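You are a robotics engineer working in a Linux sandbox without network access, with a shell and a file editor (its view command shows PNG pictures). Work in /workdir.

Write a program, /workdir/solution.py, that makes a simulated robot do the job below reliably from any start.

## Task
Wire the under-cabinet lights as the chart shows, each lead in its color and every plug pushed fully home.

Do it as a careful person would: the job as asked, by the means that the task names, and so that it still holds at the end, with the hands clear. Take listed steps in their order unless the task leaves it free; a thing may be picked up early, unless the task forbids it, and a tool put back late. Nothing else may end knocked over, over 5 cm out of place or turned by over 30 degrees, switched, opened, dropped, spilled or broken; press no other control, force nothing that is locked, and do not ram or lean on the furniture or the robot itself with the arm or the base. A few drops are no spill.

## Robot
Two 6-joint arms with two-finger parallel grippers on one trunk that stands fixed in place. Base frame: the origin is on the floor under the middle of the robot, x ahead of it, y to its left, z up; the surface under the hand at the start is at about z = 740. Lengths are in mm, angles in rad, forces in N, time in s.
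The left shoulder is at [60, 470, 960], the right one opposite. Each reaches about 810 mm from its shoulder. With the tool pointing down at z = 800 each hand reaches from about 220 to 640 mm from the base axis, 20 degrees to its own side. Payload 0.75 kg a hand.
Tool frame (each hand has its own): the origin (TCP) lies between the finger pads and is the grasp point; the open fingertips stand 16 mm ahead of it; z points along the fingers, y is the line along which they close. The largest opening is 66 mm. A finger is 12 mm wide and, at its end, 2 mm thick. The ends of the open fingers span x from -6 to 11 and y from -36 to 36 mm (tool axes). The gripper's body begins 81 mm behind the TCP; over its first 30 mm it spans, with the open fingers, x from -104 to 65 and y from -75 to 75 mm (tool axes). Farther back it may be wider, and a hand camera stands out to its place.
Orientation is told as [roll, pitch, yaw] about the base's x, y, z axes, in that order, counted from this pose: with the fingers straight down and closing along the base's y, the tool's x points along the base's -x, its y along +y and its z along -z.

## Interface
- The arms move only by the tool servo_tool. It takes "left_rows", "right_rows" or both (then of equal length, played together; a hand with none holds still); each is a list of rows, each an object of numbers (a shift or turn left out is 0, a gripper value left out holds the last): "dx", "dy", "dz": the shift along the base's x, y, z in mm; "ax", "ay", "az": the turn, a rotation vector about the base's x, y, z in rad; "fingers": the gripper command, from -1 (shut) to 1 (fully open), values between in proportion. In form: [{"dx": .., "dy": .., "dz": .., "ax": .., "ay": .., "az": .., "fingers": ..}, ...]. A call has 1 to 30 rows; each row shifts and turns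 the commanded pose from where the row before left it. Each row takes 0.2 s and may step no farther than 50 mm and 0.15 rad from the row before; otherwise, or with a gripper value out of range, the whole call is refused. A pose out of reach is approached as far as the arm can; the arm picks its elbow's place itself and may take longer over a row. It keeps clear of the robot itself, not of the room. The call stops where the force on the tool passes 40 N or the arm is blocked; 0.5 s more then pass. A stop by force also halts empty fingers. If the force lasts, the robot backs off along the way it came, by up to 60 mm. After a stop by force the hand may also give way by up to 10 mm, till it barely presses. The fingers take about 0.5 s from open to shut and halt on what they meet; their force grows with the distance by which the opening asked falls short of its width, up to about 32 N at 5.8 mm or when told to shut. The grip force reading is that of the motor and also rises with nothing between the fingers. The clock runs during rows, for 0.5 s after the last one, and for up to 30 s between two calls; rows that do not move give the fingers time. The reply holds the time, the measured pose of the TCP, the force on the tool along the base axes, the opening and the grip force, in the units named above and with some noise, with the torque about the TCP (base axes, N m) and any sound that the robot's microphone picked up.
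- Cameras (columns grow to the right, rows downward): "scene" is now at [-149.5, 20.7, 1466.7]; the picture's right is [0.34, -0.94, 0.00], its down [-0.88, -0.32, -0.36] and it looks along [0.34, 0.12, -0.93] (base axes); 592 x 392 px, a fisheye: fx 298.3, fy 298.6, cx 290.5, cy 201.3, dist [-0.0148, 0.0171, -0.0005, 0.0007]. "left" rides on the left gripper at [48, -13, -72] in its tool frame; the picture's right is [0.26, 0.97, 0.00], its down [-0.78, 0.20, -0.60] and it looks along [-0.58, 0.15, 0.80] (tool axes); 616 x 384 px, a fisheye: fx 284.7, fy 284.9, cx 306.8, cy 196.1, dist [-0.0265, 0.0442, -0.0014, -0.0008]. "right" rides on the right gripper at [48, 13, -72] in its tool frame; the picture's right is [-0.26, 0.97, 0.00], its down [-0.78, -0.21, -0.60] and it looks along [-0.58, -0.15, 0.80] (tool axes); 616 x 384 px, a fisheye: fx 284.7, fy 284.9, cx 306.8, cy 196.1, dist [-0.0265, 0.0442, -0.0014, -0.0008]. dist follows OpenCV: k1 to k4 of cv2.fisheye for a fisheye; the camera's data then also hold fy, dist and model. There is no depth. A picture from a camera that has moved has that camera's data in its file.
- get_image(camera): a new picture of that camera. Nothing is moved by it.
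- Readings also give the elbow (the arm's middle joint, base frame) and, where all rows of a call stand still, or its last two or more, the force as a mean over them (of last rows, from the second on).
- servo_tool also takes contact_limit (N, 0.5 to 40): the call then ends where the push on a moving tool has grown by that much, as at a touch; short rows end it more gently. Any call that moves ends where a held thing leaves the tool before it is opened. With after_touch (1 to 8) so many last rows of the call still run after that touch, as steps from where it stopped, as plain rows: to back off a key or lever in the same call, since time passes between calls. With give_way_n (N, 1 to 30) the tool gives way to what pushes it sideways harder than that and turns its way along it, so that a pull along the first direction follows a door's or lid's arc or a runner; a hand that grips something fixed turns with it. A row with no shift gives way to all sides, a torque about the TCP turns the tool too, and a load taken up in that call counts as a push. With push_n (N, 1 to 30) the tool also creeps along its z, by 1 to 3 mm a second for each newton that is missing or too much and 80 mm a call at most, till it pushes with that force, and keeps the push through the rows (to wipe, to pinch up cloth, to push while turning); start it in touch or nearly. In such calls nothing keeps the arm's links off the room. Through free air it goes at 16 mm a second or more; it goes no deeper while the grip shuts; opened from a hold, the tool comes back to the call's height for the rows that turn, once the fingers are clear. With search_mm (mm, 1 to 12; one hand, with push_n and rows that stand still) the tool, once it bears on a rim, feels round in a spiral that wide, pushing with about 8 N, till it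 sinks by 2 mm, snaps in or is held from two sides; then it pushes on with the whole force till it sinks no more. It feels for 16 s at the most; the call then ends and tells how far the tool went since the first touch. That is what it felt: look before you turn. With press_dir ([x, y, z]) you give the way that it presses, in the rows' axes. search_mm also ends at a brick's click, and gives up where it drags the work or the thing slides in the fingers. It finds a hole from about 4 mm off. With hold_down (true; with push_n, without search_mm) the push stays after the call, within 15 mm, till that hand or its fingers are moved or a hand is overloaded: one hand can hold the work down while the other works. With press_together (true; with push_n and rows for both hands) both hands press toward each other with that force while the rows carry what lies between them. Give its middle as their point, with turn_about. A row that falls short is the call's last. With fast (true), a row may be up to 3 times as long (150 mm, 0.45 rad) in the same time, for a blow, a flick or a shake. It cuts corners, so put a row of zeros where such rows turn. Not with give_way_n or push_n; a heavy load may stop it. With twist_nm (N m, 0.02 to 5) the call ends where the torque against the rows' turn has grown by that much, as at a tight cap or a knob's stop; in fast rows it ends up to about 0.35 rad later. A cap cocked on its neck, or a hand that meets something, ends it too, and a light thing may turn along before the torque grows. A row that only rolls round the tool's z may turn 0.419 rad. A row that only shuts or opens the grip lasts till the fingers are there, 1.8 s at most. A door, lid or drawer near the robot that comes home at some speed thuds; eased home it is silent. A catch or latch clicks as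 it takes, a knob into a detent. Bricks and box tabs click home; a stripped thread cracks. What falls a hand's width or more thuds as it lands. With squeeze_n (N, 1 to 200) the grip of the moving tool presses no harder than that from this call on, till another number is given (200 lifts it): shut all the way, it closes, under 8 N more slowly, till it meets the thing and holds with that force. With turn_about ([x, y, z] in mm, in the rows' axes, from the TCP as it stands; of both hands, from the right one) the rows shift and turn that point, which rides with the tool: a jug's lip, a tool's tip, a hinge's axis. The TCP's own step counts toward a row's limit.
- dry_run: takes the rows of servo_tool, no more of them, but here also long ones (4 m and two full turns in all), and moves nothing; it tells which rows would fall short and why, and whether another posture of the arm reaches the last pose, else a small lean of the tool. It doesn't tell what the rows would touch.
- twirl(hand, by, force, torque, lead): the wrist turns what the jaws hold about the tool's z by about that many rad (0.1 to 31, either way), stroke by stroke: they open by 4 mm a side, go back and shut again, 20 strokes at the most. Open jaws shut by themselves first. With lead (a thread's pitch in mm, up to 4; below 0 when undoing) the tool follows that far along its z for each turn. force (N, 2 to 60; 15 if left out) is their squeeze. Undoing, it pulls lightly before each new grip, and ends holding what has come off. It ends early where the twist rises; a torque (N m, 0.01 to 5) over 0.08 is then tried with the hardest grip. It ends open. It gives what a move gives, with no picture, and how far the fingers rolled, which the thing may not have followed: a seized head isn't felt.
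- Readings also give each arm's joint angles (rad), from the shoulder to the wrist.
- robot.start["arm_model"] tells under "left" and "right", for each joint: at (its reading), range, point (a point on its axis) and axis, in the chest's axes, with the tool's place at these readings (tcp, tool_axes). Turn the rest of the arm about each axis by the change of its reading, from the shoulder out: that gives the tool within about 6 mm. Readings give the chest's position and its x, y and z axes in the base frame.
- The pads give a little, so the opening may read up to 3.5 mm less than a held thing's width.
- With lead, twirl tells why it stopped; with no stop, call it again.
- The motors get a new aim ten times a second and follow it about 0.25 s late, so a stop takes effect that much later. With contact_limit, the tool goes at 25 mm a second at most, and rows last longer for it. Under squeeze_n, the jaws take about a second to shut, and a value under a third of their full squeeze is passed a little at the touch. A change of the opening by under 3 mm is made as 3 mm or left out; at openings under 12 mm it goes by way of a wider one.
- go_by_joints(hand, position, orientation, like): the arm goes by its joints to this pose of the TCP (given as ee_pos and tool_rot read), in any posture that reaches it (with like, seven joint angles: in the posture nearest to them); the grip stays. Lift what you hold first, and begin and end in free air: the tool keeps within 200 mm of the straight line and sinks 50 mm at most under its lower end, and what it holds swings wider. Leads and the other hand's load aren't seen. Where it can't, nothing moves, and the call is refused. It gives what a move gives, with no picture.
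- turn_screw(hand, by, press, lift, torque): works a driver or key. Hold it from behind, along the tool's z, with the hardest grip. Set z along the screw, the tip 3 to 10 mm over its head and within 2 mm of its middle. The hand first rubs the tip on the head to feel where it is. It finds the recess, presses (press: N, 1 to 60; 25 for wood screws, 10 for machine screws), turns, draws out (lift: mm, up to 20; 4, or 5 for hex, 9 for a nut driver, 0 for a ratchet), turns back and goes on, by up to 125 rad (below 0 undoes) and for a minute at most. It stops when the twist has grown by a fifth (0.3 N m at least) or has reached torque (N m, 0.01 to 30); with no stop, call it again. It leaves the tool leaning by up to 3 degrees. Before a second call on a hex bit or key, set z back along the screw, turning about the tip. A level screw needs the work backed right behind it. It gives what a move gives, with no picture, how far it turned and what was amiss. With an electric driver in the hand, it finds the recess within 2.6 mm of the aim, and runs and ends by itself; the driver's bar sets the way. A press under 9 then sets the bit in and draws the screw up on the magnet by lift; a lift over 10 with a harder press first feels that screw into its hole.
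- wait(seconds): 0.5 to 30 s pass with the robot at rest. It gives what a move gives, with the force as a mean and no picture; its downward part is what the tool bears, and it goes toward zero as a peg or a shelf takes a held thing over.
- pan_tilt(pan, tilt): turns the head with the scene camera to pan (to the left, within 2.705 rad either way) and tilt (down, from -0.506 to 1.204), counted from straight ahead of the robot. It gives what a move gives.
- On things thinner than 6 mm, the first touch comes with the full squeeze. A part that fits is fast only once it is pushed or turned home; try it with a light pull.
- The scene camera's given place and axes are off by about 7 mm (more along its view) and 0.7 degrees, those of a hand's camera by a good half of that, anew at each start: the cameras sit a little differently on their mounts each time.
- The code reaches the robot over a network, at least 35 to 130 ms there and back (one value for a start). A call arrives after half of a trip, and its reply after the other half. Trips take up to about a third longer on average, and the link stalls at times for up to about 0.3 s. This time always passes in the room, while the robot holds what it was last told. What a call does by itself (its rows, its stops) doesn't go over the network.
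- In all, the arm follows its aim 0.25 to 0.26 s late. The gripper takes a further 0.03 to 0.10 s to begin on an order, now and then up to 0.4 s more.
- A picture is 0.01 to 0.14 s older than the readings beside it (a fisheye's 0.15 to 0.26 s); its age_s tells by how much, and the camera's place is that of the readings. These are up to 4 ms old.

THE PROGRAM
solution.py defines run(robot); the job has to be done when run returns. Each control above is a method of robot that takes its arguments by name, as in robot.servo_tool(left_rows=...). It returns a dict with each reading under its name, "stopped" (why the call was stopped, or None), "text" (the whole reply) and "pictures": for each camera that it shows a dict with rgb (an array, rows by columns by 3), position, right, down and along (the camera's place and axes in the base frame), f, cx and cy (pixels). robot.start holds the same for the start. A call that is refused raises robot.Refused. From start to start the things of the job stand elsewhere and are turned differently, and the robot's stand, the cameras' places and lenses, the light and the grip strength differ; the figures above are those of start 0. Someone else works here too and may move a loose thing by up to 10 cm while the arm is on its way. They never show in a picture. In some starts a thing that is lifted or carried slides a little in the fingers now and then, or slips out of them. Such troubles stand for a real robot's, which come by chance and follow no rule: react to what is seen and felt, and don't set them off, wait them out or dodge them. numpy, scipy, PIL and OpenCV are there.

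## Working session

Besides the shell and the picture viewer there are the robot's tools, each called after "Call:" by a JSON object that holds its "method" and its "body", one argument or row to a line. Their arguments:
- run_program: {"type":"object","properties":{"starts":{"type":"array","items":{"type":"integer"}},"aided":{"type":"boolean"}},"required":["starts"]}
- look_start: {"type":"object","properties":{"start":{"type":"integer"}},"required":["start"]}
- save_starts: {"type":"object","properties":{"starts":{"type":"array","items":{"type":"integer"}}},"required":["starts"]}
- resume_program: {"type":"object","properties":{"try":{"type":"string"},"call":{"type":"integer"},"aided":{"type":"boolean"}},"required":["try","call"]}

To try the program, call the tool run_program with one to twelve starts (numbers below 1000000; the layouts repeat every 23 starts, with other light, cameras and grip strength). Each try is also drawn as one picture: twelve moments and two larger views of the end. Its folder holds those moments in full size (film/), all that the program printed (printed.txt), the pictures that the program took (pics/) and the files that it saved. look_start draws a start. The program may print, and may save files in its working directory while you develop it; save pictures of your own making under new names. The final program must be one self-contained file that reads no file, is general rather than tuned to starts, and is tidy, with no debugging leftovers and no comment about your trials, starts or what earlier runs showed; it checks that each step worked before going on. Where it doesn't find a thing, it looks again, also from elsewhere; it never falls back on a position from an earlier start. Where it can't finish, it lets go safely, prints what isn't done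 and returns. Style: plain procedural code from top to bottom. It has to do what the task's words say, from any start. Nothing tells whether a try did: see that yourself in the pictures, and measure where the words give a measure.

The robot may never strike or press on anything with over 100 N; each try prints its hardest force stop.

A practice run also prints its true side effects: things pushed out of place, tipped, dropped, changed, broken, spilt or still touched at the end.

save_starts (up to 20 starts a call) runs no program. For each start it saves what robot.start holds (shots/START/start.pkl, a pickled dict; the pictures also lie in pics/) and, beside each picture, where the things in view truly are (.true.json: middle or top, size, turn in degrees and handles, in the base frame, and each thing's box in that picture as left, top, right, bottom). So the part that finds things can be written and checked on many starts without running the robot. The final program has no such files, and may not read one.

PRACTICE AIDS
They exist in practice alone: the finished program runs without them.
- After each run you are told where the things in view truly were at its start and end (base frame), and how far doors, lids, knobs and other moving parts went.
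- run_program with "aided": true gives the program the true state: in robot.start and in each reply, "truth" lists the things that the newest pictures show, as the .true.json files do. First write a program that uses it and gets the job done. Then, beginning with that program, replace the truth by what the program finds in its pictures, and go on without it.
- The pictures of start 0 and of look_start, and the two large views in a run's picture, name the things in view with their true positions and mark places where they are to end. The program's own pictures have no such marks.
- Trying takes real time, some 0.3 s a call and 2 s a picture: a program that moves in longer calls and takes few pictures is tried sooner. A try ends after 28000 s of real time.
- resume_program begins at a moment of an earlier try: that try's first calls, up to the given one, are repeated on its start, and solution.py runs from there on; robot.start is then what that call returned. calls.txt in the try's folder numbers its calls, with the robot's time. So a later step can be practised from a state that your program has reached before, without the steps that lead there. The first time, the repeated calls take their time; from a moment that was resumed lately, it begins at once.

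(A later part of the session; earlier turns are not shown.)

```bash
cd /workdir && cat src/00_head.py src/10_geom.py src/20_edges.py src/25_fingers.py src/30_rail.py
```

```text
"""Wire the under-cabinet lights: find each lead, take its plugs one by one and push them into their sockets."""
import itertools

import cv2
import numpy as np

TABLE_Z = 740.0
SOCKET_Z = 772.0
UP = np.array([0.0, 0.0, 1.0])
TOOL_DOWN = np.diag([-1.0, 1.0, -1.0])
SIDE = {"left": 1, "right": -1}
OTHER = {"left": "right", "right": "left"}

# The rail's frame has its origin in the splitter's socket 1, x into the sockets, y to the left, z up.
# Each device: its right and left end, its colour, and its sockets as label: y.
DEVICES = {
    "driver": (318, 428, (35, 35, 35), {"OUT": 353}),
    "dimmer": (201, 285, (105, 105, 105), {"IN": 263, "OUT": 223}),
    "light 1": (99, 167, (165, 160, 150), {"1": 133}),
    "splitter": (-89, 65, (22, 55, 90), {"IN": 44, "1": 0, "2": -34, "3": -68}),
    "light 2": (-196, -128, (165, 160, 150), {"2": -162}),
    "light 3": (-302, -234, (165, 160, 150), {"3": -268}),
}
DEVICE_BOTTOM, DEVICE_TOP, DEVICE_DEPTH = -19.0, 25.5, 63.0
BENCH, BENCH_NEAR, BENCH_RIGHT, BENCH_LEFT = TABLE_Z - SOCKET_Z, -275.0, -330.0, 450.0
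BODY, PIN_TIP = 14.0, 23.0  # from the middle of a plug's body to its ends and to its pin's tip
CHART = [
    ("black", ("driver", "OUT"), ("dimmer", "IN")),
    ("black", ("dimmer", "OUT"), ("splitter", "IN")),
    ("white", ("light 1", "1"), ("splitter", "1")),
    ("white", ("splitter", "2"), ("light 2", "2")),
    ("white", ("splitter", "3"), ("light 3", "3")),
]
# Outlines of the labels over the sockets, clockwise, in mm to the right of and above the socket.
LABELS = {
    "IN": [[(-8.8, 8.9), (-8.8, 21.9), (-6.2, 21.9), (-6.2, 8.9)],
           [(-3.2, 8.9), (-3.2, 21.9), (0, 21.9), (5.8, 12.2), (5.8, 21.9), (8.2, 21.9), (8.2, 8.9), (4.9, 8.9),
            (-0.8, 18.7), (-0.8, 8.9)]],
    "OUT": [[(-13.3, 15.6), (-12.3, 19), (-8.9, 20.4), (-5.4, 19), (-4.4, 15.6), (-5.5, 12.3), (-8.9, 11), (-12.3, 12.3)],
            [(-11.4, 15.6), (-10.8, 13.3), (-8.9, 12.5), (-6.9, 13.3), (-6.3, 15.6), (-6.9, 18), (-8.9, 18.9), (-10.8, 18)],
            [(-2.9, 20.2), (-1.1, 20.2), (-1.1, 13.8), (0.9, 12.5), (2.9, 13.8), (2.9, 20.2), (4.9, 20.2), (4.9, 13.8),
             (3.7, 11.7), (1, 10.9), (-1.8, 11.7), (-2.9, 13.8)],
            [(6, 20.2), (13.4, 20.2), (13.4, 18.7), (10.6, 18.7), (10.6, 11.1), (8.8, 11.1), (8.8, 18.7), (6, 18.7)]],
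    "1": [[(-4.3, 8.9), (-4.3, 10.8), (-1, 10.8), (-1, 19.7), (-4.2, 17.9), (-4.2, 19.9), (-0.9, 21.9), (1.6, 21.9),
           (1.6, 10.8), (4.6, 10.8), (4.6, 8.9)]],
    "2": [[(-4.9, 8.9), (-4.9, 10.8), (-3.4, 13.1), (0.9, 16.9), (1.6, 18.6), (-0.2, 20.1), (-2.1, 18.2), (-4.7, 18.4),
           (-3.2, 21.3), (-0.2, 22.1), (3, 21.2), (4.2, 18.4), (3.2, 15.7), (-1.9, 11), (4.4, 11), (4.4, 8.9)]],
    "3": [[(-4.9, 12.4), (-2.3, 12.6), (-0.2, 10.8), (1.9, 12.6), (0.8, 14.3), (-1.5, 14.5), (-1.5, 16.6), (0.6, 16.9),
           (1.6, 18.4), (-0.2, 20.1), (-2.1, 18.4), (-4.7, 18.6), (-3.2, 21.3), (-0.2, 22.1), (3, 21.3), (4.2, 18.7),
           (2.1, 15.6), (4.6, 12.5), (3.3, 9.6), (-0.2, 8.6), (-3.5, 9.6)]],
}


# ---------------------------------------------------------------- geometry

def unit(v):
    v = np.asarray(v, float)
    return v / (np.linalg.norm(v, axis=-1, keepdims=True) + 1e-12)


def turn(vector):
    return cv2.Rodrigues(np.array(vector, float))[0]


def turn_of(matrix):
    """The rotation vector of a rotation by less than half a turn."""
    axis = np.array([matrix[2, 1] - matrix[1, 2], matrix[0, 2] - matrix[2, 0], matrix[1, 0] - matrix[0, 1]]) / 2
    return unit(axis) * np.arctan2(np.linalg.norm(axis), (np.trace(matrix) - 1) / 2)


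def frame(position=(0, 0, 0), rotation=np.eye(3)):
    pose = np.eye(4)
    pose[:3, :3], pose[:3, 3] = rotation, position
    return pose


def offset(six):
    return frame(six[:3], turn(six[3:]))


def posed(position, yaw=0.0, roll=0.0, pitch=0.0):
    """A frame turned by yaw, then rolled about its x, then with its x raised by pitch."""
    return frame(position, turn([0, 0, yaw]) @ turn([roll, 0, 0]) @ turn([0, -pitch, 0]))


def inverse(pose):
    return frame(-pose[:3, 3] @ pose[:3, :3], pose[:3, :3].T)


def apply(pose, points):
    return np.asarray(points, float) @ pose[:3, :3].T + pose[:3, 3]


def difference(goal, pose):
    return np.r_[goal[:3, 3] - pose[:3, 3], turn_of(goal[:3, :3] @ pose[:3, :3].T)]


def shifted(pose, shift):
    return frame(pose[:3, 3] + shift, pose[:3, :3])


def wrapped(angle):
    return (angle + np.pi) % (2 * np.pi) - np.pi


def squared(matrix):
    u, _, v = np.linalg.svd(matrix)
    return u @ v


def camera_frame(picture):
    return frame(picture["position"], squared(np.array([picture["right"], picture["down"], picture["along"]]).T))


def project(picture, points):
    """Pixels of points given in the camera's frame."""
    radius = np.hypot(points[..., 0], points[..., 1]) + 1e-9
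    angle = np.arctan2(radius, points[..., 2])
    k, a2 = picture["dist"], np.minimum(angle, 1.5) ** 2
    scale = angle * (1 + a2 * (k[0] + a2 * (k[1] + a2 * (k[2] + a2 * k[3])))) / radius
    return np.stack([picture["cx"] + picture["f"] * scale * points[..., 0],
                     picture["cy"] + picture["fy"] * scale * points[..., 1]], -1)


def sample(image, pixels):
    """The image's values at an array of pixels of shape (rows, columns, 2); zero outside."""
    return cv2.remap(image, pixels.astype(np.float32), None, cv2.INTER_LINEAR)


# ---------------------------------------------------------------- edge models and their fit to a picture
# An edge model has one row a point: place (3), tangent (3), outward direction (3), radius, the least cosine between
# the outward direction and the silhouette's, the colour step on going outward (3), and a weight.

def edge(start, end, outward, step, spacing, radius=0.0, cosine=-1.0, weight=1.0):
    start, end = np.array(start, float), np.array(end, float)
    count = max(1, round(np.linalg.norm(end - start) / spacing))
    points = start + (end - start) * ((np.arange(count) + 0.5) / count)[:, None]
    rest = np.r_[unit(end - start), unit(outward), radius, cosine, unit(step), weight]
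    return np.c_[points, np.tile(rest, (count, 1))]


def box_edges(low, high, radius, spacing, style):
    """The twelve edges of a rounded box; style(outward) gives an edge's colour step and weight."""
    low, high, edges = np.array(low) + radius, np.array(high) - radius, []
    for outward in itertools.product((-1, 0, 1), repeat=3):
        if np.abs(outward).sum() == 2:
            step, weight = style(outward)
            if weight:
                sign = np.array(outward)
                edges.append(edge(np.where(sign > 0, high, low), np.where(sign < 0, low, high), sign, step, spacing,
                                  radius, 0.7, weight))
    return edges


def printed_edges(outline, y, step, weight):
    points = [np.array([0, y - right, up]) for right, up in outline]
    return [edge(a, b, np.cross(b - a, [1, 0, 0]), step, 2.2, weight=weight)
            for a, b in zip(points, points[1:] + points[:1])]


def rail_model(labels):
    wood, bench, edges = np.array([125, 92, 58]), np.array([85, 98, 70]), []
    for right, left, colour, sockets in DEVICES.values():
        def style(outward):
            if outward[2] == 1:
                return bench - colour, 0.1 * (not labels)
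            return wood - colour, 0.25 * (outward[0] == -1 or outward[2] == -1)
        edges += box_edges([0, right, DEVICE_BOTTOM], [DEVICE_DEPTH, left, DEVICE_TOP], 2.0, 4.0, style)
        for label, y in sockets.items():
            if labels:
                ink = np.ones(3) * (1 if colour[0] > 80 else -1)
                for outline in LABELS[label]:
                    edges += printed_edges(outline, y, ink, 1.0)
                hole = [(3.2 * np.sin(a), 3.2 * np.cos(a)) for a in np.arange(14) * np.pi / 7]
                edges += printed_edges(hole, y, np.ones(3), 2.0)
    edges.append(edge([-1, -316, -32], [-1, 442, -32], [0, 0, -1], [-1, 0, 0.1], 7.0, weight=0.15))
    return np.vstack(edges)


def seen_edges(picture, model, pose, mask):
    """The model's edge points in view: rows, places in the camera's frame, pixels and outward normals in the picture."""
    rotation = pose[:3, :3].T
    points, tangent, outward = apply(pose, model[:, :3]), model[:, 3:6] @ rotation, model[:, 6:9] @ rotation
    side = unit(np.cross(tangent, points))
    cosine = (side * outward).sum(1)
    side *= np.sign(cosine)[:, None]
    points = points + side * model[:, 9:10]
    pixels = project(picture, points)
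    along = unit(project(picture, points + 0.1 * tangent) - pixels)
    normal = np.c_[along[:, 1], -along[:, 0]]
    normal *= np.sign(((project(picture, points + 0.1 * side) - pixels) * normal).sum(1))[:, None]
    keep = (np.abs(cosine) > model[:, 10]) & (points[:, 2] > 0) & (sample(mask, pixels[None])[0] > 0.99)
    return model[keep], points[keep], pixels[keep], normal[keep]


def edge_offsets(picture, rows, pixels, normal, reach):
    """How far along its normal each edge lies from where it is expected, and how clear it is (0 to 1)."""
    steps = np.arange(-reach - 1.0, reach + 1.01, 0.5)
    line = pixels[:, None] + steps[None, :, None] * normal[:, None]
    sideways = np.c_[normal[:, 1], -normal[:, 0]][:, None]
    profiles = np.array([sample(picture["smooth"], line + k * sideways) for k in (-1, 0, 1)])
    slopes = profiles[:, :, 2:] - profiles[:, :, :-2]
    slope = np.einsum("nsc,nc->ns", slopes.mean(0), rows[:, 11:14])
    skew = np.abs(np.einsum("nsc,nc->ns", (profiles[2] - profiles[0])[:, 1:-1], rows[:, 11:14])) / 2
    steps = steps[2:-2]
    middle, before, after = slope[:, 1:-1], slope[:, :-2], slope[:, 2:]
    peak = (middle >= before) & (middle > after) & (middle > 1.5 * skew[:, 1:-1])
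    merit = peak * np.sqrt(middle.clip(0)) * np.exp(-0.7 * (steps / reach) ** 2)
    index = np.arange(len(rows)), merit.argmax(1)
    fine = (before - after)[index] / np.minimum(2 * (before + after - 2 * middle)[index], -1e-6)
    clear = peak[index] * np.clip(middle[index] / picture["faint"] - 0.5, 0, 1)
    return steps[index[1]] + 0.5 * fine.clip(-0.5, 0.5), clear


def pose_slopes(place, state):
    """The pose that place gives for the state, and its change with each entry of the state."""
    pose = place(state)
    return pose, np.array([difference(place(state + step), pose) for step in np.eye(len(state)) * 1e-5]).T / 1e-5


def fit(picture, model, place, prior, spread, mask, state=None, reaches=(5, 4, 3, 2, 2, 1.5)):
    """Adjusts a state until the model, at place(state) in the camera's frame, lies on the picture's edges.

    Returns the state, its covariance, the weight of the edges found and their share of those in view."""
    state = np.array(prior if state is None else state, float)
    knowledge, covariance, found, share = np.linalg.inv(spread), spread, 0.0, 0.0
    for reach in reaches:
        pose, slopes = pose_slopes(place, state)
        rows, points, pixels, normal = seen_edges(picture, model, pose, mask)
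        if len(rows) < 6:
            return state, spread, 0.0, 0.0
        miss, clear = edge_offsets(picture, rows, pixels, normal, reach)
        push = np.stack([((project(picture, points + step) - pixels) * normal).sum(1) for step in np.eye(3) * 0.01], 1) * 100
        jacobian = np.c_[push, np.cross(points - pose[:3, 3], push)] @ slopes
        change = np.zeros(len(state))
        for tolerance in (reach, reach / 2, reach / 3, reach / 3):
            rest = miss - jacobian @ change
            weight = clear * rows[:, 14] / (1 + (rest / tolerance) ** 2) ** 2
            weight = weight / (0.3 + 0.008 * weight.sum())
            covariance = np.linalg.inv(knowledge + jacobian.T @ (weight[:, None] * jacobian))
            change = covariance @ (jacobian.T @ (weight * miss) + knowledge @ (prior - state))
        state = state + change
        found = (clear * rows[:, 14] * (np.abs(miss - jacobian @ change) < 1.0)).sum()
        share = found / rows[:, 14].sum()
    return state, covariance, found, share


def likely_states(picture, model, place, prior, spread, mask, reach, count):
    """Slides the model over the picture, a little turned and scaled as the spread allows; the best few states."""
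    pose, slopes = pose_slopes(place, prior)
    rows, points, pixels, normal = seen_edges(picture, model, pose, mask)
    if len(rows) < 6:
        return []
    pick = slice(None, None, 1 + len(rows) // 220)
    rows, points, pixels, normal = rows[pick], points[pick], pixels[pick], normal[pick]
    push = np.stack([project(picture, points + step) - pixels for step in np.eye(3) * 0.01], 2) * 100
    flow = np.concatenate([push, np.cross((points - pose[:3, 3])[:, None], push)], 2) @ slopes
    root = np.linalg.cholesky(spread)
    mean_flow = flow.mean(0) @ root
    slide = root @ np.linalg.pinv(mean_flow)
    still = root @ (np.eye(len(prior)) - np.linalg.pinv(mean_flow) @ mean_flow)
    _, sizes, modes = np.linalg.svd(flow.reshape(-1, len(prior)) @ still / np.sqrt(len(rows)), full_matrices=False)
    levels = [np.linspace(-2, 2, 2 * n + 1) if n else [0] for n in np.minimum(sizes[:2] / 1.3, (9, 2)[:len(sizes)]).astype(int)]
    margin, options = reach + 2, []
    blurred = cv2.GaussianBlur(picture["smooth"], (0, 0), 1.0)
    gradient = np.dstack([cv2.Sobel(blurred, -1, 1, 0), cv2.Sobel(blurred, -1, 0, 1)]) * mask[..., None] / (8 * picture["faint"])
    gradient = np.pad(gradient, ((margin, margin), (margin, margin), (0, 0)))
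    filters = (normal[:, :, None] * rows[:, None, 11:14]).reshape(-1, 6).astype(np.float32)
    grid = np.stack(np.meshgrid(*[np.arange(-reach, reach + 1)] * 2), -1)
    penalty = np.einsum("yxi,ij,yxj->yx", grid, np.linalg.inv(mean_flow @ mean_flow.T + np.eye(2)), grid)
    for level in itertools.product(*levels):
        state = prior + still @ (np.array(level) @ modes[:2])
        corners = np.round(pixels + flow @ (state - prior)).astype(int).clip(0, np.array(mask.shape[::-1]) - 1) + 2
        score = np.zeros(penalty.shape, np.float32)
        for (u, v), weights, weight in zip(corners, filters, np.sqrt(rows[:, 14])):
            score += np.float32(weight) * (gradient[v:v + 2 * reach + 1, u:u + 2 * reach + 1] @ weights).clip(-0.5, 1)
        score -= (0.3 * (penalty + np.sum(np.square(level)))).astype(np.float32)
        peaks = np.argwhere(score == cv2.dilate(score, np.ones((9, 9))))
        options += [(score[v, u], state + slide @ grid[v, u]) for v, u in peaks]
    best = []
    for _, state in sorted(options, key=lambda option: -option[0])[:300]:
        if len(best) < count and all(np.linalg.norm(flow @ (state - other), axis=1).mean() > 4 for other in best):
            best.append(state)
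    return best


def search(picture, model, place, prior, spread, mask, reach, count=2):
    """As fit, for a model that may lie up to reach pixels from where the prior puts it."""
    starts = [prior] + likely_states(picture, model, place, prior, spread, mask, reach, count)
    return max((fit(picture, model, place, prior, spread, mask, state) for state in starts), key=lambda result: result[2])


def prepared(picture):
    picture = dict(picture, smooth=cv2.GaussianBlur(picture["rgb"].astype(np.float32), (0, 0), 0.6))
    picture["faint"] = max(3.0, 0.04 * float(np.percentile(picture["smooth"], 75)))
    rows, columns = np.indices(picture["rgb"].shape[:2])
    inside = np.hypot(columns - picture["cx"], rows - picture["cy"]) < 300
    inside[:4] = inside[-4:] = inside[:, :4] = inside[:, -4:] = False
    picture["inside"] = inside.astype(np.float32)
    return picture


RAIL_OUTLINE = rail_model(labels=False)
RAIL = rail_model(labels=True)


# ---------------------------------------------------------------- the fingers in the hand's camera
# Points of a finger are given as x, distance outward from its pad, and z, in the tool's frame.

FINGER_EDGES = [((8.14, 0, 16), (-1.53, 0, 16), (0, -1, 1), 1.0),
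                ((-1.53, 0, 16), (-22.76, 5.66, -45), (-1, -1, 0), 3.0),
                ((8.14, 2.71, 16), (17.82, 21, -30), (1, 1, 0), 3.0)]
FINGER_PARTS = [
    [(8.2, 0, 16), (-1.5, 0, 16), (8.2, 2.8, 16), (-27, 6.9, -57), (-23, 7.5, -63), (19, 8, -60), (19.8, 6, -39), (19.8, 24.5, -38)],
    [(17 + 10.5 * np.cos(a), u, -50 + 10.5 * np.sin(a)) for a in np.arange(12) * np.pi / 6 for u in (7, 27)],
    [(x, u, z) for x in (-19, 19.5) for u in (8, 27) for z in (-57, -84)],
]


def on_finger(point, side, width):
    return np.array([point[0], side * (width / 2 + point[1]), point[2]])


def finger_model(width):
    return np.vstack([edge(on_finger(start, side, width), on_finger(end, side, width), on_finger(outward, side, 0), np.ones(3), spacing)
                      for side in (1, -1) for start, end, outward, spacing in FINGER_EDGES])


def without(picture, mask, pose, solids, margin):
    """The mask less the convex solids, given by their corners in a frame that has this pose in the camera's."""
    hidden = np.zeros(mask.shape, np.uint8)
    for solid in solids:
        points = apply(pose, solid)
        points = points[points[:, 2] > 0.5]
        if len(points) > 2:
            outline = points[cv2.convexHull((points[:, :2] / points[:, 2:]).astype(np.float32), returnPoints=False)[:, 0]]
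            outline = np.linspace(outline, np.roll(outline, -1, 0), 16, axis=1).reshape(-1, 3)
            cv2.fillPoly(hidden, [np.round(project(picture, outline)).astype(np.int32)], 1)
    return mask * (1 - cv2.dilate(hidden, cv2.getStructuringElement(cv2.MORPH_ELLIPSE, (2 * margin + 1,) * 2)))


def corners(*spans):
    return np.array(list(itertools.product(*spans)), float)


def gripper_solids(width):
    fingers = [[on_finger(point, side, width) for point in part] for part in FINGER_PARTS for side in (1, -1)]
    return fingers + [corners((-60, 12), (-75, 75), (-81, -90))]


def mount_from_fingers(picture, given, width):
    """The camera's frame in the tool's, from where the open fingers show; None if they are not made out."""
    spread = np.diag([4, 4, 7, 0.007, 0.007, 0.007]) ** 2
    state, _, _, share = search(picture, finger_model(width), lambda state: inverse(given @ offset(state)), np.zeros(6), spread,
                                picture["inside"], 45, 4)
    return given @ offset(state) if share > 0.7 else None


# ---------------------------------------------------------------- the rail with the devices

def plan_view(picture, camera, image, corner, shape, scale, height):
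    """The image as seen from above on a level plane: row and column count steps of scale mm in x and y from the corner."""
    rows, columns = np.indices(shape)
    points = np.stack([corner[0] + rows * scale, corner[1] + columns * scale, np.full(shape, height)], -1)
    return sample(image, project(picture, apply(inverse(camera), points)))


def rail_in_scene(picture):
    """The rail's frame as the head's camera sees it, found by the blue splitter; None if it is not in view."""
    camera, corner, scale = camera_frame(picture), np.array([300.0, -500.0]), 3.0
    view = plan_view(picture, camera, picture["smooth"], corner, (180, 334), scale, SOCKET_Z + DEVICE_TOP)
    blue = ((view[..., 2] - view[..., 0]) / (view.sum(2) + 30) > 0.05).astype(np.uint8)
    _, _, blobs, middles = cv2.connectedComponentsWithStats(cv2.morphologyEx(blue, cv2.MORPH_CLOSE, np.ones((7, 7))))
    best = (15.0, None)
    for blob, middle in zip(blobs[1:], middles[1:]):
        for yaw in (-0.12, 0.0, 0.12) * int(blob[4] * scale ** 2 > 3500):
            def place(state):
                return inverse(camera) @ posed([*state[:2], SOCKET_Z], state[2]) @ frame([-18, 12, 0])
            prior = np.r_[corner + middle[::-1] * scale, yaw]
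            state, _, found, _ = search(picture, RAIL_OUTLINE, place, prior, np.diag([15, 15, 0.05]) ** 2, picture["inside"], 12)
            best = max(best, (found, camera @ place(state)), key=lambda option: option[0])
    return best[1]
```

```bash
cd /workdir && cat src/40_arm.py src/50_plug.py src/55_cable.py
```

```text
# ---------------------------------------------------------------- the arms
# From here on poses are in the rail's frame. An arm's error holds six joint offsets and the offset of its base.

JOINTS = [0, 1, 3, 4, 5, 6]
FRICTION = np.array([0.0025, 0.017, 0.005, 0.002, 0.004, 0.004])
STIFFNESS = np.array([175, 200, 220, 55, 130, 20]) * 1000.0  # N mm a radian
ERROR_SPREAD = np.array([0.018, 0.012, 0.015, 0.06, 0.03, 0.045, 12, 12, 1.5, 0.002, 0.002, 0.012])


def read_pose(reply, hand):
    roll, pitch, yaw = reply[hand + "_tool_rot"]
    return frame(reply[hand + "_ee_pos"], turn([0, 0, yaw]) @ turn([0, pitch, 0]) @ turn([roll, 0, 0]) @ TOOL_DOWN)


def new_arm(start, hand):
    model, chest = start["arm_model"][hand], frame(start["chest position"], np.transpose(start["chest axes"]))
    return {"at": np.array(model["at"])[JOINTS], "limits": np.array(model["range"])[JOINTS],
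            "points": apply(chest, model["point"])[JOINTS], "axes": unit(np.array(model["axis"])[JOINTS] @ chest[:3, :3].T),
            "home": chest @ frame(model["tcp"], squared(np.transpose(model["tool_axes"]))),
            "given": inverse(read_pose(start, hand)) @ camera_frame(start["pictures"][hand]), "mount": None, "located": False,
            "aim": read_pose(start, hand), "friction": FRICTION.copy(), "way": np.zeros(6),
            "joints": np.array(model["at"])[JOINTS], "error": np.zeros(12), "spread": np.diag(ERROR_SPREAD ** 2)}


def forward(arm, joints):
    """The tool's pose in the robot's frame, and its change with each joint."""
    chain, points, axes = np.eye(4), [], []
    for point, axis, angle in zip(arm["points"], arm["axes"], joints - arm["at"]):
        points.append(apply(chain, point))
        axes.append(chain[:3, :3] @ axis)
        rotation = turn(axis * angle)
        chain = chain @ frame(point - rotation @ point, rotation)
    pose = chain @ arm["home"]
    return pose, np.vstack([np.cross(axes, pose[:3, 3] - points).T, np.transpose(axes)])


def backward(arm, goal, joints):
    """The joints, near those given, that bring the tool closest to the goal, and by how many mm it falls short."""
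    scale = np.array([1, 1, 1, 200, 200, 200])
    for _ in range(30):
        pose, jacobian = forward(arm, joints)
        miss, jacobian = difference(goal, pose) * scale, jacobian * scale[:, None]
        step = np.linalg.solve(jacobian.T @ jacobian + 4 * np.eye(6), jacobian.T @ miss)
        if np.abs(step).max() < 1e-5:
            break
        joints = np.clip(joints + step * min(1, 0.4 / np.abs(step).max()), *arm["limits"].T)
    return joints, np.linalg.norm(miss)


def true_tool(rig, hand, error=None):
    arm = rig[hand]
    error = arm["error"] if error is None else error
    return offset(error[6:]) @ rig["base"] @ forward(arm, arm["joints"] + error[:6])[0]


def joints_for(rig, hand, goal, near):
    arm = rig[hand]
    joints, short = backward(arm, inverse(offset(arm["error"][6:]) @ rig["base"]) @ goal, near + arm["error"][:6])
    return joints - arm["error"][:6], short


def note_pose(arm, pose, near):
    """Takes up a new reading; the arm's error is less certain the farther it has moved."""
    joints = backward(arm, pose, near)[0]
    moved = joints - arm["joints"]
    way = np.where(np.abs(moved) > 0.0015, np.sign(moved), arm["way"])
    arm["spread"] = arm["spread"] + np.diag(np.r_[0.006 ** 2 * np.abs(moved).mean() + 0.002 ** 2 * (way != arm["way"]), np.zeros(6)])
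    arm["joints"], arm["way"] = joints, way


def play(rig, hand, aims, fingers=None, **options):
    """Takes the commanded pose through the aims, given in the robot's frame. Returns why it stopped, if it did."""
    arm, rows = rig[hand], []
    for aim in aims:
        change = difference(aim, arm["aim"])
        count = int(max(np.linalg.norm(change[:3]) / 45, np.linalg.norm(change[3:]) / 0.14)) + 1
        row = dict(zip(("dx", "dy", "dz", "ax", "ay", "az"), map(float, change / count)))
        rows += [row if fingers is None else dict(row, fingers=fingers)] * count
        arm["aim"] = aim
    for first in range(0, len(rows), 30):
        reply = rig["reply"] = rig["robot"].servo_tool(**{hand + "_rows": rows[first:first + 30]}, **options)
        note_pose(arm, read_pose(reply, hand), np.array(reply[hand + "_joint angles"])[JOINTS])
        rig["heard"] += str(reply.get("heard") or "")
        if reply["stopped"]:
            arm["aim"] = read_pose(reply, hand)
            break
    return reply["stopped"]


def between(start, goal, step):
    change = difference(goal, start)
    count = int(max(np.linalg.norm(change[:3]), 280 * np.linalg.norm(change[3:])) / step) + 1
    return [frame(start[:3, 3] + change[:3] * share, turn(change[3:] * share) @ start[:3, :3])
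            for share in np.arange(1, count + 1) / count]


def move(rig, hand, *goals, step=28.0, learn=0.7, fingers=None, **options):
    """Goes through the goals on straight lines. Each joint is led by as much as its friction holds it back.

    What the joints miss the last goal by tells where the commanded pose really lies; in touch, learn has to be 0."""
    arm, aims = rig[hand], []
    joints, way = arm["joints"], arm["way"]
    for start, goal in zip((true_tool(rig, hand),) + goals, goals):
        for pose in between(start, goal, step):
            before, joints = joints, joints_for(rig, hand, pose, joints)[0]
            moving = np.abs(joints - before) > 0.0005
            way = np.where(moving, np.sign(joints - before), way)
            lead = arm["friction"] * way * np.where(moving, 1, 0.5)
            aims.append(forward(arm, joints + lead)[0])
    stopped = play(rig, hand, aims, fingers, **options)
    miss, short = arm["joints"] - joints, difference(forward(arm, joints)[0], forward(arm, arm["joints"])[0])
    if not stopped and np.linalg.norm(short[:3]) + 200 * np.linalg.norm(short[3:]) > 55:
        arm["aim"], stopped = forward(arm, arm["joints"] + lead)[0], "fell short"
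    if learn and not stopped:
        arm["aim"] = forward(arm, joints + lead + learn * miss)[0]
        arm["friction"] = np.clip(arm["friction"] - 0.12 * (miss * way * moving).clip(-0.004, 0.004), 0.5 * FRICTION, 1.6 * FRICTION)
    trace("move", hand, rig, goals[-1], miss, way * moving)
    return stopped


def press(rig, hand, goal, force, point):
    """Aims so far beyond the goal that the soft joints make the tool push with this force at this point of it."""
    arm = rig[hand]
    joints = joints_for(rig, hand, goal, arm["joints"])[0]
    pose, jacobian = forward(arm, joints)
    force = force @ rig["base"][:3, :3]
    way = np.tanh(1000 * (joints - arm["joints"] + np.linalg.lstsq(jacobian, np.r_[unit(force), 0, 0, 0], rcond=1e-4)[0]))
    torques = jacobian.T @ np.r_[force, np.cross(pose[:3, :3] @ point, force)]
    return play(rig, hand, [forward(arm, joints + arm["friction"] * way + torques / STIFFNESS)[0]] * 2)


def ease_off(rig, hand):
    play(rig, hand, [forward(rig[hand], rig[hand]["joints"])[0]] * 2)


def off_by(rig, hand, goal):
    miss = difference(goal, true_tool(rig, hand))
    return np.linalg.norm(miss[:3]) + 20 * np.linalg.norm(miss[3:])


def settle(rig, hand, goal, tolerance, tries=4, **options):
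    for _ in range(tries):
        if move(rig, hand, goal, **options) or off_by(rig, hand, goal) < tolerance:
            break
    return off_by(rig, hand, goal) < tolerance


def set_fingers(rig, hand, opening):
    play(rig, hand, [rig[hand]["aim"]] * 2, fingers=opening / 33 - 1)
    return rig["reply"][hand + "_width"]


def locate(rig, hand, picture, held=None):
    """Gives the picture its true camera. Where it shows enough of the rail, the arm's error is corrected by it."""
    arm, picture, width = rig[hand], prepared(picture), rig["reply"][hand + "_width"]
    note_pose(arm, camera_frame(picture) @ inverse(arm["given"]), arm["joints"])
    if arm["mount"] is None:
        arm["mount"] = mount_from_fingers(picture, arm["given"], width)
    mount = arm["given"] if arm["mount"] is None else arm["mount"]

    def place(error):
        return inverse(true_tool(rig, hand, error) @ mount)
    mask = picture["free"] = without(picture, picture["inside"], inverse(mount), gripper_solids(width), 3)
    mask = without(picture, mask, place(arm["error"]), [apply(pose, PLUG_SOLID) for pose in rig["plugged"].values()], 2)
    if held is not None:
        mask = without(picture, mask, inverse(mount) @ held, [PLUG_SOLID], 3)
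    searches = [(arm["spread"], 14, 2, 20, 0.5)] * arm["located"] + [(np.diag(1.5 * ERROR_SPREAD) ** 2, 70, 12, 90, 0.6)]
    for spread, reach, count, least, least_share in searches:
        error, spread, found, share = search(picture, RAIL, place, arm["error"], spread, mask, reach, count)
        picture["located"] = found > least and share > least_share
        trace("look", hand, rig, picture, found, share, error)
        if picture["located"]:
            arm["error"], arm["spread"], arm["located"] = error, spread, True
        if picture["located"] or found <= 120 * share:
            break
    picture["camera"] = true_tool(rig, hand) @ mount
    return picture


def look(rig, hand, held=None):
    play(rig, hand, [rig[hand]["aim"]])
    return locate(rig, hand, rig["robot"].get_image(camera=hand)["pictures"][hand], held)


# ---------------------------------------------------------------- plugs
# A plug's frame has its origin in the middle of its body and x along its pin.

def plug_model(colour):
    step = np.ones(3) * (1 if colour == "black" else -1)
    edges = box_edges([-BODY, -7, -7], [BODY, 7, 7], 1.7, 2.0, lambda outward: (step, 1.0))
    for side in (1, -1):
        edges.append(edge([BODY + 4, 0, 0], [PIN_TIP - 2, 0, 0], [0, side, 0], -np.ones(3), 1.0, 2.0, 0.0, 0.6))
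        edges += [edge([-BODY - back, 0, 0], [-BODY - back - 1, 0, 0], [0, side, 0], step, 1.0, 4.5 - 0.15 * back, 0.0, 0.7)
                  for back in (2, 4, 6, 8, 10)]
    edges.append(edge([PIN_TIP - 2, -0.5, 0], [PIN_TIP - 2, 0.5, 0], [1, 0, 0], -np.ones(3), 0.5, 2.0, 0.0, 0.6))
    return np.vstack(edges)


PLUGS = {colour: plug_model(colour) for colour in ("black", "white")}
PLUG_SOLID = np.vstack([corners((-BODY, BODY), (-7, 7), (-7, 7)), corners((-BODY - 14, PIN_TIP), (-3, 3), (-3, 3))])
PLAN_CORNER, PLAN_SHAPE = np.array([-420.0, -470.0]), (430, 1060)


def plug_outline(colour, pose):
    """The edges that stand out against the background, of a plug with this pose in the camera's frame."""
    model = PLUGS[colour]
    rim = model[:, :3] + model[:, 6:9] * model[:, 9:10]
    x, y, z = (rim[:, None] + unit(rim - inverse(pose)[:3, 3])[:, None] * np.arange(-30, 30, 1.5)[:, None]).T
    body = (np.abs(x) < BODY - 0.6) & (np.maximum(np.abs(y), np.abs(z)) < 6.2)
    sleeve = (-BODY - 20 < x) & (x < -BODY) & (np.hypot(y, z) < 3.9 + 0.15 * (x + BODY))
    return model[~(body | sleeve).any(0)]


def lying(state):
    """The pose of a plug on the bench from its x, y and heading."""
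    return posed([*state[:2], BENCH + 7], state[2])


def on_bench(place):
    return BENCH_NEAR + 5 < place[0] < -10 and BENCH_RIGHT < place[1] < BENCH_LEFT


def bench_view(picture):
    """Adds views from above, a pixel to the mm: what is seen, and how much lighter or darker it is than its surround."""
    def plan(image):
        return plan_view(picture, picture["camera"], image, PLAN_CORNER, PLAN_SHAPE, 1.0, BENCH + 2)
    rows, columns = np.indices(PLAN_SHAPE)
    eye = picture["camera"][:3, 3]
    steep = np.hypot(rows + PLAN_CORNER[0] - eye[0], columns + PLAN_CORNER[1] - eye[1]) < 1.7 * (eye[2] - BENCH)
    seen = (plan(picture["free"]) > 0.99) & steep
    shade = np.log(plan(picture["smooth"]) @ np.float32([0, 0.5, 0.5]) + 8)
    picture["seen"] = cv2.erode(seen.astype(np.uint8), np.ones((3, 3))).astype(np.float32)
    usual = cv2.medianBlur((45 * np.where(seen, shade, np.median(shade[seen]))).astype(np.uint8), 61) / np.float32(45)
    for colour, sign in (("white", 1), ("black", -1)):
        level = sign * shade
        for kind, size, floor in (("thin", 11, -9), ("thick", 31, sign * usual)):
            ground = cv2.dilate(cv2.erode(np.where(seen, level, np.float32(9)), np.ones((size, size))), np.ones((size, size)))
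            picture[colour, kind] = np.clip(level - np.maximum(ground, floor), 0, None) * picture["seen"]
    return picture


def plug_near(picture, colour, spot):
    """The pose in which a plug lying within a few mm of the spot best suits the picture's edges, and how well."""
    view, model = inverse(picture["camera"]), PLUGS[colour]
    shifts = corners(np.arange(-12, 13, 1.5), np.arange(-12, 13, 1.5), [0])
    flow = project(picture, apply(view, shifts + [*spot, BENCH + 7])) - project(picture, apply(view, [*spot, BENCH + 7]))
    grey, options = np.log(picture["smooth"].mean(2) + 8), []
    for heading in np.arange(24) * np.pi / 12:
        rows, _, pixels, normal = seen_edges(picture, model, view @ lying([*spot, heading]), picture["free"])
        if len(rows) > 20:
            step = sample(grey, (pixels + 1.7 * normal) + flow[:, None]) - sample(grey, (pixels - 1.7 * normal) + flow[:, None])
            score = np.clip(step * np.sign(rows[:, 11]) / 0.35, -0.3, 1) @ rows[:, 14]
            options.append((score.max(), np.r_[spot + shifts[score.argmax(), :2], heading]))
    starts = [state for _, state in sorted(options, key=lambda option: -option[0])[:2]]
    starts += [state + [along * np.cos(state[2]), along * np.sin(state[2]), flip]
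               for state in starts[:1] for along in (-5, 0, 5) for flip in (0, np.pi) if along or flip]
    fits = [fit(picture, plug_outline(colour, view @ lying(start)), lambda state: view @ lying(state), start,
                np.diag([4, 4, 0.2]) ** 2, picture["free"], reaches=(3, 2, 1.5)) for start in starts]
    return max(fits, key=lambda result: result[2], default=(None, None, 0.0, 0.0))


def loose_plugs(pictures, colour):
    """The plugs of a colour that lie on the bench, the clearest first."""
    sightings = []
    for picture in pictures:
        blobs = cv2.morphologyEx((picture[colour, "thick"] > 0.3).astype(np.uint8), cv2.MORPH_CLOSE, np.ones((7, 7)))
        depth = cv2.GaussianBlur(cv2.distanceTransform(blobs, cv2.DIST_L2, 5), (0, 0), 2)
        eye = picture["camera"][:3, 3]
        for peak in np.argwhere((depth > 4.2) & (depth == cv2.dilate(depth, np.ones((13, 13))))):
            spot = eye[:2] + (PLAN_CORNER + peak - eye[:2]) * (1 - 5 / (eye[2] - BENCH))
            if on_bench(spot):
                state, _, found, share = plug_near(picture, colour, spot)
                if found > 22 and share > 0.45 and on_bench(state):
                    sightings.append((found * share, state))
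    plugs = []
    for worth, state in sorted(sightings, key=lambda sighting: -sighting[0]):
        if all(np.linalg.norm(plug["state"][:2] - state[:2]) > 12 for plug in plugs):
            plugs.append({"state": state, "worth": worth})
    return plugs


# ---------------------------------------------------------------- cords

CORD_LENGTH, CORD_STEP = 320.0, 8.0
LEVELS = BENCH + 2 + 3.0 * np.arange(-5, 17)


def cord_evidence(pictures, colour):
    """For each level and each place of the plan, how much the pictures that see it show a cord there (0 to 1)."""
    shown, seen = np.full((2, len(LEVELS), *PLAN_SHAPE), 0.01, np.float32)
    for picture in pictures:
        eye = picture["camera"][:3, 3] - [*PLAN_CORNER, BENCH + 2]
        ridge = cv2.GaussianBlur(np.clip(picture[colour, "thin"] / 0.5, 0, 1), (0, 0), 1.0)
        for index, level in enumerate(LEVELS):
            scale = 1 - (level - BENCH - 2) / eye[2]
            warp = np.array([[scale, 0, eye[1] * (1 - scale)], [0, scale, eye[0] * (1 - scale)]])
            shown[index] += cv2.warpAffine(ridge, warp, PLAN_SHAPE[::-1])
            seen[index] += cv2.warpAffine(picture["seen"], warp, PLAN_SHAPE[::-1])
    # Beyond the bench a cord may not stand out against what lies below.
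    x, y = np.indices(PLAN_SHAPE) + PLAN_CORNER[:, None, None]
    return np.maximum(shown / (seen + 0.02), np.float32(0.33) * ((x < BENCH_NEAR) | (y < BENCH_RIGHT) | (y > BENCH_LEFT)))


def follow_cord(evidence, plug):
    """The likeliest courses of the half of a cord next to a plug: their points, last headings and scores."""
    tail = apply(plug, [-BODY - 12, 0, 0])
    turns, climbs = corners(np.r_[-0.52, -0.44, np.arange(-6, 7) * 0.06, 0.44, 0.52], (-1, 0, 1)).T
    begin = corners((-1.5, 0, 1.5), (-0.1, 0, 0.1))
    points = (tail + begin[:, :1] * plug[:3, 1])[:, None]
    heading = np.arctan2(-plug[1, 0], -plug[0, 0]) + begin[:, 1]
    score, bend = np.zeros((2, len(begin)))
    for _ in range(round(CORD_LENGTH / 2 / CORD_STEP)):
        course = heading[:, None] + turns
        run = np.sqrt(CORD_STEP ** 2 - (3 * climbs) ** 2)
        steps = np.stack([run * np.cos(course - turns / 2), run * np.sin(course - turns / 2), 3 * climbs + 0 * course], -1)
        gain = score[:, None] - 1.5 * turns ** 2 - 4 * (turns - bend[:, None]) ** 2 - 0.04 * np.abs(climbs)
        for share in (0.5, 1.0):
            ends = points[:, -1:] + share * steps
            cell = np.round((ends - [*PLAN_CORNER, LEVELS[0]]) / [1, 1, 3]).astype(int).clip(0, [*np.subtract(PLAN_SHAPE, 1), len(LEVELS) - 1])
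            gain += 0.5 * evidence[cell[..., 2], cell[..., 0], cell[..., 1]]
        gain -= 0.004 * np.abs(ends[..., 2] - BENCH - 2) + 0.5 * ((ends[..., 2] < BENCH) & (ends[..., 0] > BENCH_NEAR))
        # The best course into each cell goes on, of a fine grid and of a coarse one.
        order = np.argsort(-gain, axis=None)
        states = np.c_[cell.reshape(-1, 3), course.ravel()][order]
        kept = [np.sort(np.unique(states // grid @ [1e9, 1e6, 1e4, 1], return_index=True)[1])[:300] for grid in ([3, 3, 2, 0.15], [9, 9, 8, 0.4])]
        parent, choice = np.unravel_index(order[np.union1d(*kept)], gain.shape)
        points = np.concatenate([points[parent], ends[parent, choice][:, None]], 1)
        heading, bend, score = course[parent, choice], turns[choice], gain[parent, choice]
    return points, heading, score


def join_cord(first, second):
    """The best cord made of two halves: its mean score a step, and its points."""
    (points, heading, score), (other_points, other_heading, other_score) = first, second
    gap = other_points[None, :, -1] - points[:, None, -1]
    kink = wrapped(other_heading[None] + np.pi - heading[:, None])
    cos, sin = np.cos(heading[:, None] + kink / 2), np.sin(heading[:, None] + kink / 2)
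    along, across = gap[..., 0] * cos + gap[..., 1] * sin, gap[..., 1] * cos - gap[..., 0] * sin
    steps = 2 * (points.shape[1] - 1)
    total = (score[:, None] + other_score[None] - ((along + steps * CORD_STEP - CORD_LENGTH) / 8) ** 2 - (across / 3) ** 2
             - (gap[..., 2] / 6) ** 2 - (kink / (0.3 + np.abs(along) / 40)) ** 2)
    one, other = np.unravel_index(total.argmax(), total.shape)
    return total[one, other] / steps, np.vstack([points[one], other_points[other][::-1]])


def pairings(cords, count, taken=frozenset()):
    """All sets of up to count cords that share no plug."""
    yield []
    for index, cord in enumerate(cords if count else []):
        if not taken & cord["plugs"]:
            for rest in pairings(cords[index + 1:], count - 1, taken | cord["plugs"]):
                yield [cord] + rest


def open_leads(rig, pictures, evidence, colour):
    """The leads of a colour that have a loose plug. Each has a margin: by how much it beats any other reading of the bench."""
    pairs = [pair for other, *pair in CHART if other == colour and not all(end in rig["plugged"] for end in pair)]
    fixed = [end for pair in pairs for end in pair if end in rig["plugged"]]
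    ends = [(end, rig["plugged"][end], 1.0) for end in fixed]
    for index, plug in enumerate(loose_plugs(pictures, colour)[:2 * len(pairs) + 3] if pairs else []):
        trust = min(0.0, plug["worth"] - 30) / 120
        ends += [(index, lying(plug["state"]), trust), (index, lying(plug["state"] + [0, 0, np.pi]), trust - 0.1)]
    ends = [end + (follow_cord(evidence, end[1]),) for end in ends]
    # While no lead is half plugged in, a plug whose mate is hidden can be taken too.
    cords = [{"colour": colour, "plugs": {name}, "socket": None, "ends": [pose, pose], "points": half[0][0], "score": 0.01 + trust / 8}
             for name, pose, trust, half in ends if trust > -0.08 and not fixed]
    for one, other in itertools.combinations(ends, 2):
        if one[0] != other[0] and other[0] not in fixed:
            score, points = join_cord(one[3], other[3])
            place, bonus = rig["mates"].get(one[0], (0, 0))
            score += one[2] + other[2] - 0.25 + bonus * (np.linalg.norm(other[1][:3, 3] - place) < 12)
            if score > (one[0] in fixed):
                cords.append({"colour": colour, "plugs": {one[0], other[0]}, "socket": one[0] if one[0] in fixed else None,
                              "ends": [one[1], other[1]], "points": points, "score": score})
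    readings = sorted(pairings(sorted(cords, key=lambda cord: -cord["score"])[:25], len(pairs)), key=total_score, reverse=True)
    for lead in readings[0]:
        rival = next(leads for leads in readings if all(other["plugs"] != lead["plugs"] for other in leads))
        lead["margin"] = total_score(readings[0]) - total_score(rival)
    return readings[0]


def total_score(leads):
    return sum(lead["score"] for lead in leads)


def read_bench(rig, pictures):
    """The leads that have a loose plug, and the cords of those that are plugged in at both ends."""
    leads, cords = [], []
    for colour in ("black", "white"):
        evidence = cord_evidence(pictures, colour)
        leads += open_leads(rig, pictures, evidence, colour)
        for other, *pair in CHART:
            if other == colour and all(end in rig["plugged"] for end in pair):
                cords.append(join_cord(*[follow_cord(evidence, rig["plugged"][end]) for end in pair])[1])
    trace("bench", "b", rig, leads, cords)
    return leads, cords


def things_around(plug, leads, cords):
    """Balls, as x, y, z and radius, that stand for all that lies on the bench but this plug and the start of its cord."""
    balls = []
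    for points, ends in [(lead["points"], lead["ends"]) for lead in leads] + [(cord, []) for cord in cords]:
        if any(end is plug for end in ends):
            points = points[18:] if ends[0] is plug else points[:-18]
        balls += [np.c_[np.linspace(points[:-1], points[1:], 3, endpoint=False).reshape(-1, 3), np.full(3 * len(points) - 3, 2.0)]]
        balls += [np.c_[apply(end, corners((-20, -9, 0, 9, 19), [0], [0])), (4, 8, 8, 8, 3)] for end in ends if end is not plug]
    return np.vstack(balls)
```

```bash
cd /workdir && cat src/60_plan.py
```

```text
# ---------------------------------------------------------------- choosing hand and grip

WIDE, NARROW = 28.0, 21.0  # openings of the fingers round a plug
PITCHES, ROLLS = np.radians([8, 14, 20, 26, 32]), np.radians([-8, 0, 8, 16, 24, 32])


def socket_frame(end):
    return frame([0, DEVICES[end[0]][3][end[1]], 0])


def home_pose(end, roll=0.0, gap=BODY - PIN_TIP):
    """A plug's pose with its pin's tip so far before a socket; fully home unless the gap is given."""
    return socket_frame(end) @ posed([-PIN_TIP - gap, 0, 0], 0, roll)


def grip(pitch, along=0.0, yaw=0.0):
    """The tool's pose in a plug's frame: leaning back by pitch, its lowest corner 2.5 mm above the plug's underside."""
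    pose = posed([along, 0, 0], yaw, 0, pitch) @ frame([0, 0, 0], TOOL_DOWN) @ frame([-3.0, 0, -11.0])
    return shifted(pose, UP * (-4.5 - apply(pose, [8.1, 0, 16])[2]))


def parked(rig, hand):
    return rig["base"] @ frame([260, 440 * SIDE[hand], 935], TOOL_DOWN)


def hand_points(hand, width):
    fingers = [np.linspace(on_finger(start, side, width), on_finger(end, side, width), 14)
               for side in (1, -1) for start, end in (((8, 3, 16), (20, 24, -38)), ((-1.5, 2, 16), (-27, 8, -57)), ((-1.5, 3, 16), (-19, 27, -57)))]
    return np.vstack(fingers + [corners((-104, -50, 0, 65), (-75, 0, 75), (-81, -111)), corners((30, 68), (-20, 20), (-58,)) - [0, 13 * SIDE[hand], 0]])


def room_around(rig, hand, tool, width, own=None):
    """The least distance between the hand and the devices, the plugs in them and, the fingertips apart, the bench."""
    points = apply(tool, hand_points(hand, width))
    boxes = [([0, -316, BENCH], [DEVICE_DEPTH, 442, DEVICE_TOP]), ([8, -302, BENCH], [DEVICE_DEPTH, 167, DEVICE_TOP + 10])]
    boxes += [(pose[:3, 3] - [BODY + 12, 8, 8], pose[:3, 3] + [BODY, 8, 8]) for end, pose in rig["plugged"].items() if end != own]
    room = min(np.maximum(np.subtract(low, points), points - high).max(1).min() for low, high in boxes)
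    return min(room, points[-32:, 2].min() - BENCH - 8)


def strain(rig, hand, tool, width, own=None):
    """How awkward a pose of the tool is: near full reach, with the wrist straight, or close to things."""
    room = room_around(rig, hand, tool, width, own)
    if room < 0.5:
        return np.inf
    joints, short = joints_for(rig, hand, tool, rig[hand]["rest"])
    limits, pose = rig[hand]["limits"], forward(rig[hand], joints)[0]
    at_limit = not 0.3 < joints[2] < 2.55 or (np.minimum(joints - limits[:, 0], limits[:, 1] - joints) < 0.08).any()
    at_trunk = pose[0, 3] - 60 * pose[0, 2] < 258
    if short > 1 or at_limit or at_trunk:
        return np.inf
    return (max(0, 1.1 - joints[2]) / 0.3) ** 2 + (max(0, 0.4 - joints[4]) / 0.2) ** 2 + (max(0, 5 - room) / 2) ** 2


def best_roll(rig, hand, end, held):
    """The cost and the roll about the pin with which a hand, holding a plug so, best brings it home."""
    return min((strain(rig, hand, home_pose(end, roll) @ inverse(held), NARROW, end) + (roll / 0.25) ** 2, roll)
               for roll in -SIDE[hand] * ROLLS)


def clutter(tool, width, things):
    """How much other plugs and cords lie under or between the open fingers."""
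    x, y, z = apply(inverse(tool), things[:, :3]).T
    height = np.maximum(16 - z, 0)
    room = np.max([-1.5 - 0.35 * height - x, x - 8.1 - 0.21 * height, np.abs(y) - width / 2 - 2.7 - 0.1 * height], 0) - things[:, 3]
    return (np.clip(6 - room.min(), 0, 12) / 2) ** 2


def grips(rig, plug, things, places, widths=(WIDE, NARROW), yaws=(0,)):
    """The ways to take a plug at these places along it, the best first: cost, hand, opening, and the grip's figures.

    A way costs more for all that it has in common with one that failed on this plug."""
    options, failed = [], [part for place, way in rig["failed"] if np.linalg.norm(place - plug[:3, 3]) < 25 for part in enumerate(way)]
    for width, pitch, along, yaw in itertools.product(widths, PITCHES, places, yaws):
        tool = plug @ grip(pitch, along, yaw)
        cost = clutter(tool, width, things) + ((pitch - 0.35) / 0.15) ** 2 + abs(along) / 8 + 2 * (width < WIDE) + yaw
        cost += failed.count((3, pitch)) + failed.count((4, along))
        options += [(cost + strain(rig, hand, tool, width) + failed.count((1, hand)), hand, width, pitch, along, yaw) for hand in SIDE]
    return sorted(option for option in options if option[0] < np.inf)


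def plan_insertion(rig, plug, end, things, places=(0, -5, 3), widths=(WIDE, NARROW)):
    """The step that takes a plug straight to a socket; its cost includes the push."""
    best = {"cost": np.inf}
    for way in grips(rig, plug, things, places, widths):
        if way[0] < best["cost"]:
            step = {"cost": way[0] + best_roll(rig, way[1], end, inverse(grip(*way[3:])))[0], "way": way}
            best = cheapest([best, step])
    return best


def cheapest(steps):
    return min(steps, key=lambda step: step["cost"], default={"cost": np.inf})


def plan_relay(rig, plug, end, things, anchor):
    """The step that lays a plug down in a free spot, from which it can go to its socket.

    A plug that lies the wrong way round may be gripped from its front and given a quarter turn."""
    yaws, headings = ((0, np.pi), (0, np.copysign(np.pi / 2, plug[1, 0]))) if plug[0, 0] < 0.2 else ((0,), (0,))
    spots = []
    for x, y, heading in corners(np.arange(-230, -70, 20), np.arange(BENCH_RIGHT + 50, BENCH_LEFT - 50, 20), headings):
        spot, far = lying([x, y, heading]), np.hypot(x - plug[0, 3], y - plug[1, 3])
        if far > 35 and (anchor is None or 90 < np.linalg.norm(spot[:3, 3] - anchor) < 0.8 * CORD_LENGTH):
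            line = apply(spot, corners((15, 0, -15, -40, -65, -90, -115), [0], [0]))
            room = np.linalg.norm(things[:, :2] - line[:, None, :2], axis=2) - things[:, 3]
            crowded = (max(0, 28 - room[:3].min()) / 5) ** 2 + (max(0, 22 - room[3:, things[:, 3] > 2].min(initial=22)) / 6) ** 2
            spots.append({"cost": crowded + far / 50 + abs(y - socket_frame(end)[1, 3]) / 150 + (x < -170), "spot": spot})
    ways = grips(rig, plug, things, (0, 9, -10, -20, -30, -40), yaws=yaws)
    ways = [way for hand in SIDE for yaw in yaws for way in [way for way in ways if way[1] == hand and way[5] == yaw][:2]]
    best = {"cost": np.inf}
    for step in sorted(spots, key=lambda step: step["cost"])[:60 * len(headings)]:
        step = cheapest(dict(step, way=way, cost=step["cost"] + way[0] + strain(rig, way[1], step["spot"] @ grip(*way[3:]), way[2])) for way in ways)
        if step["cost"] < best["cost"]:
            step["cost"] += min(15, plan_insertion(rig, step["spot"], end, things, [0], [WIDE])["cost"])
            best = cheapest([best, step])
    return best


def plan_drawing(rig, plug, end, things, course, anchor):
    """The step that draws a plug out from among other things by its cord, whose course is given from the plug on."""
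    steps = []
    for index in range(3, 15):
        ahead, chord = course[index - 1] - course[index + 1], plug[:3, 3] - course[index]
        cord = shifted(lying([*course[index, :2], wrapped(2 * np.arctan2(ahead[1], ahead[0])) / 2]), -2 * UP)
        for way in grips(rig, cord, things, [0])[:1] if on_bench(course[index] - [15, 0, 0]) else []:
            for swerve, length in corners((-0.6, -0.3, 0, 0.3, 0.6), (30, 50, 70)):
                toward = np.arctan2(chord[1], chord[0]) + swerve
                pull = -length * np.array([np.cos(toward), np.sin(toward), 0])
                there, spot = shifted(cord, pull), lying([*(plug[:3, 3] + pull)[:2], toward - swerve / 2])
                slack = np.inf if anchor is None else CORD_LENGTH - index * CORD_STEP - np.linalg.norm(there[:3, 3] - anchor)
                if slack > 10 and on_bench(there[:3, 3] - [15, 0, 0]):
                    swept = np.mean([clutter(shifted(cord, share * pull) @ grip(*way[3:]), 4, things) for share in (0.25, 0.5, 0.75, 1)])
                    crowded = np.mean([clutter(spot @ grip(0.35, along), WIDE + 10, things) for along in (-10, 0, 10)])
                    cost = way[0] + strain(rig, way[1], there @ grip(*way[3:]), way[2]) + swept / 4 + crowded / 6
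                    steps.append({"cost": cost + index / 7 + length / 50 + 2 * abs(swerve), "way": way, "cord": cord, "pull": pull, "spot": spot})
    return cheapest(dict(step, cost=step["cost"] + min(15, plan_insertion(rig, step["spot"], end, things, [0], [WIDE])["cost"]))
                    for step in sorted(steps, key=lambda step: step["cost"])[:20])


def next_step(rig, lead, plug, end, leads, cords, aside):
    """What to do next for a plug: put it in, lay it elsewhere, draw it out, or move a loose lead that lies against it.

    With aside set, the plug is laid elsewhere if that can be done, to show which cord it is on."""
    def step(plan, extra, lead, plug):
        return dict(plan, cost=plan["cost"] + extra, colour=lead["colour"], plug=plug, things=things_around(plug, leads, cords))
    things, anchor = things_around(plug, leads, cords), None if lead["socket"] is None else lead["ends"][0][:3, 3]
    steps = [step(plan_insertion(rig, plug, end, things), 20 * aside, lead, plug)]
    if steps[0]["cost"] > 9:
        course = lead["points"] if lead["ends"][0] is plug else lead["points"][::-1]
        steps.append(step(plan_relay(rig, plug, end, things, anchor), 3, lead, plug))
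        steps.append(step(plan_drawing(rig, plug, end, things, course, anchor), 9, lead, plug))
        for other in leads:
            gaps = np.linalg.norm(other["points"][:, :2] - plug[:2, 3], axis=1)
            if other is not lead and other["socket"] is None and gaps.min() < 25 and not aside:
                nearer, span = min((0, gaps.argmin()), (1, gaps[::-1].argmin()), key=lambda pair: pair[1])
                neighbour = other["ends"][nearer]
                steps.append(step(plan_relay(rig, neighbour, end, things_around(neighbour, leads, cords), None), 6 + span / 2, other, neighbour))
    trace("options", "p", rig, [round(min(999, step["cost"])) for step in steps])
    return cheapest(steps)
```

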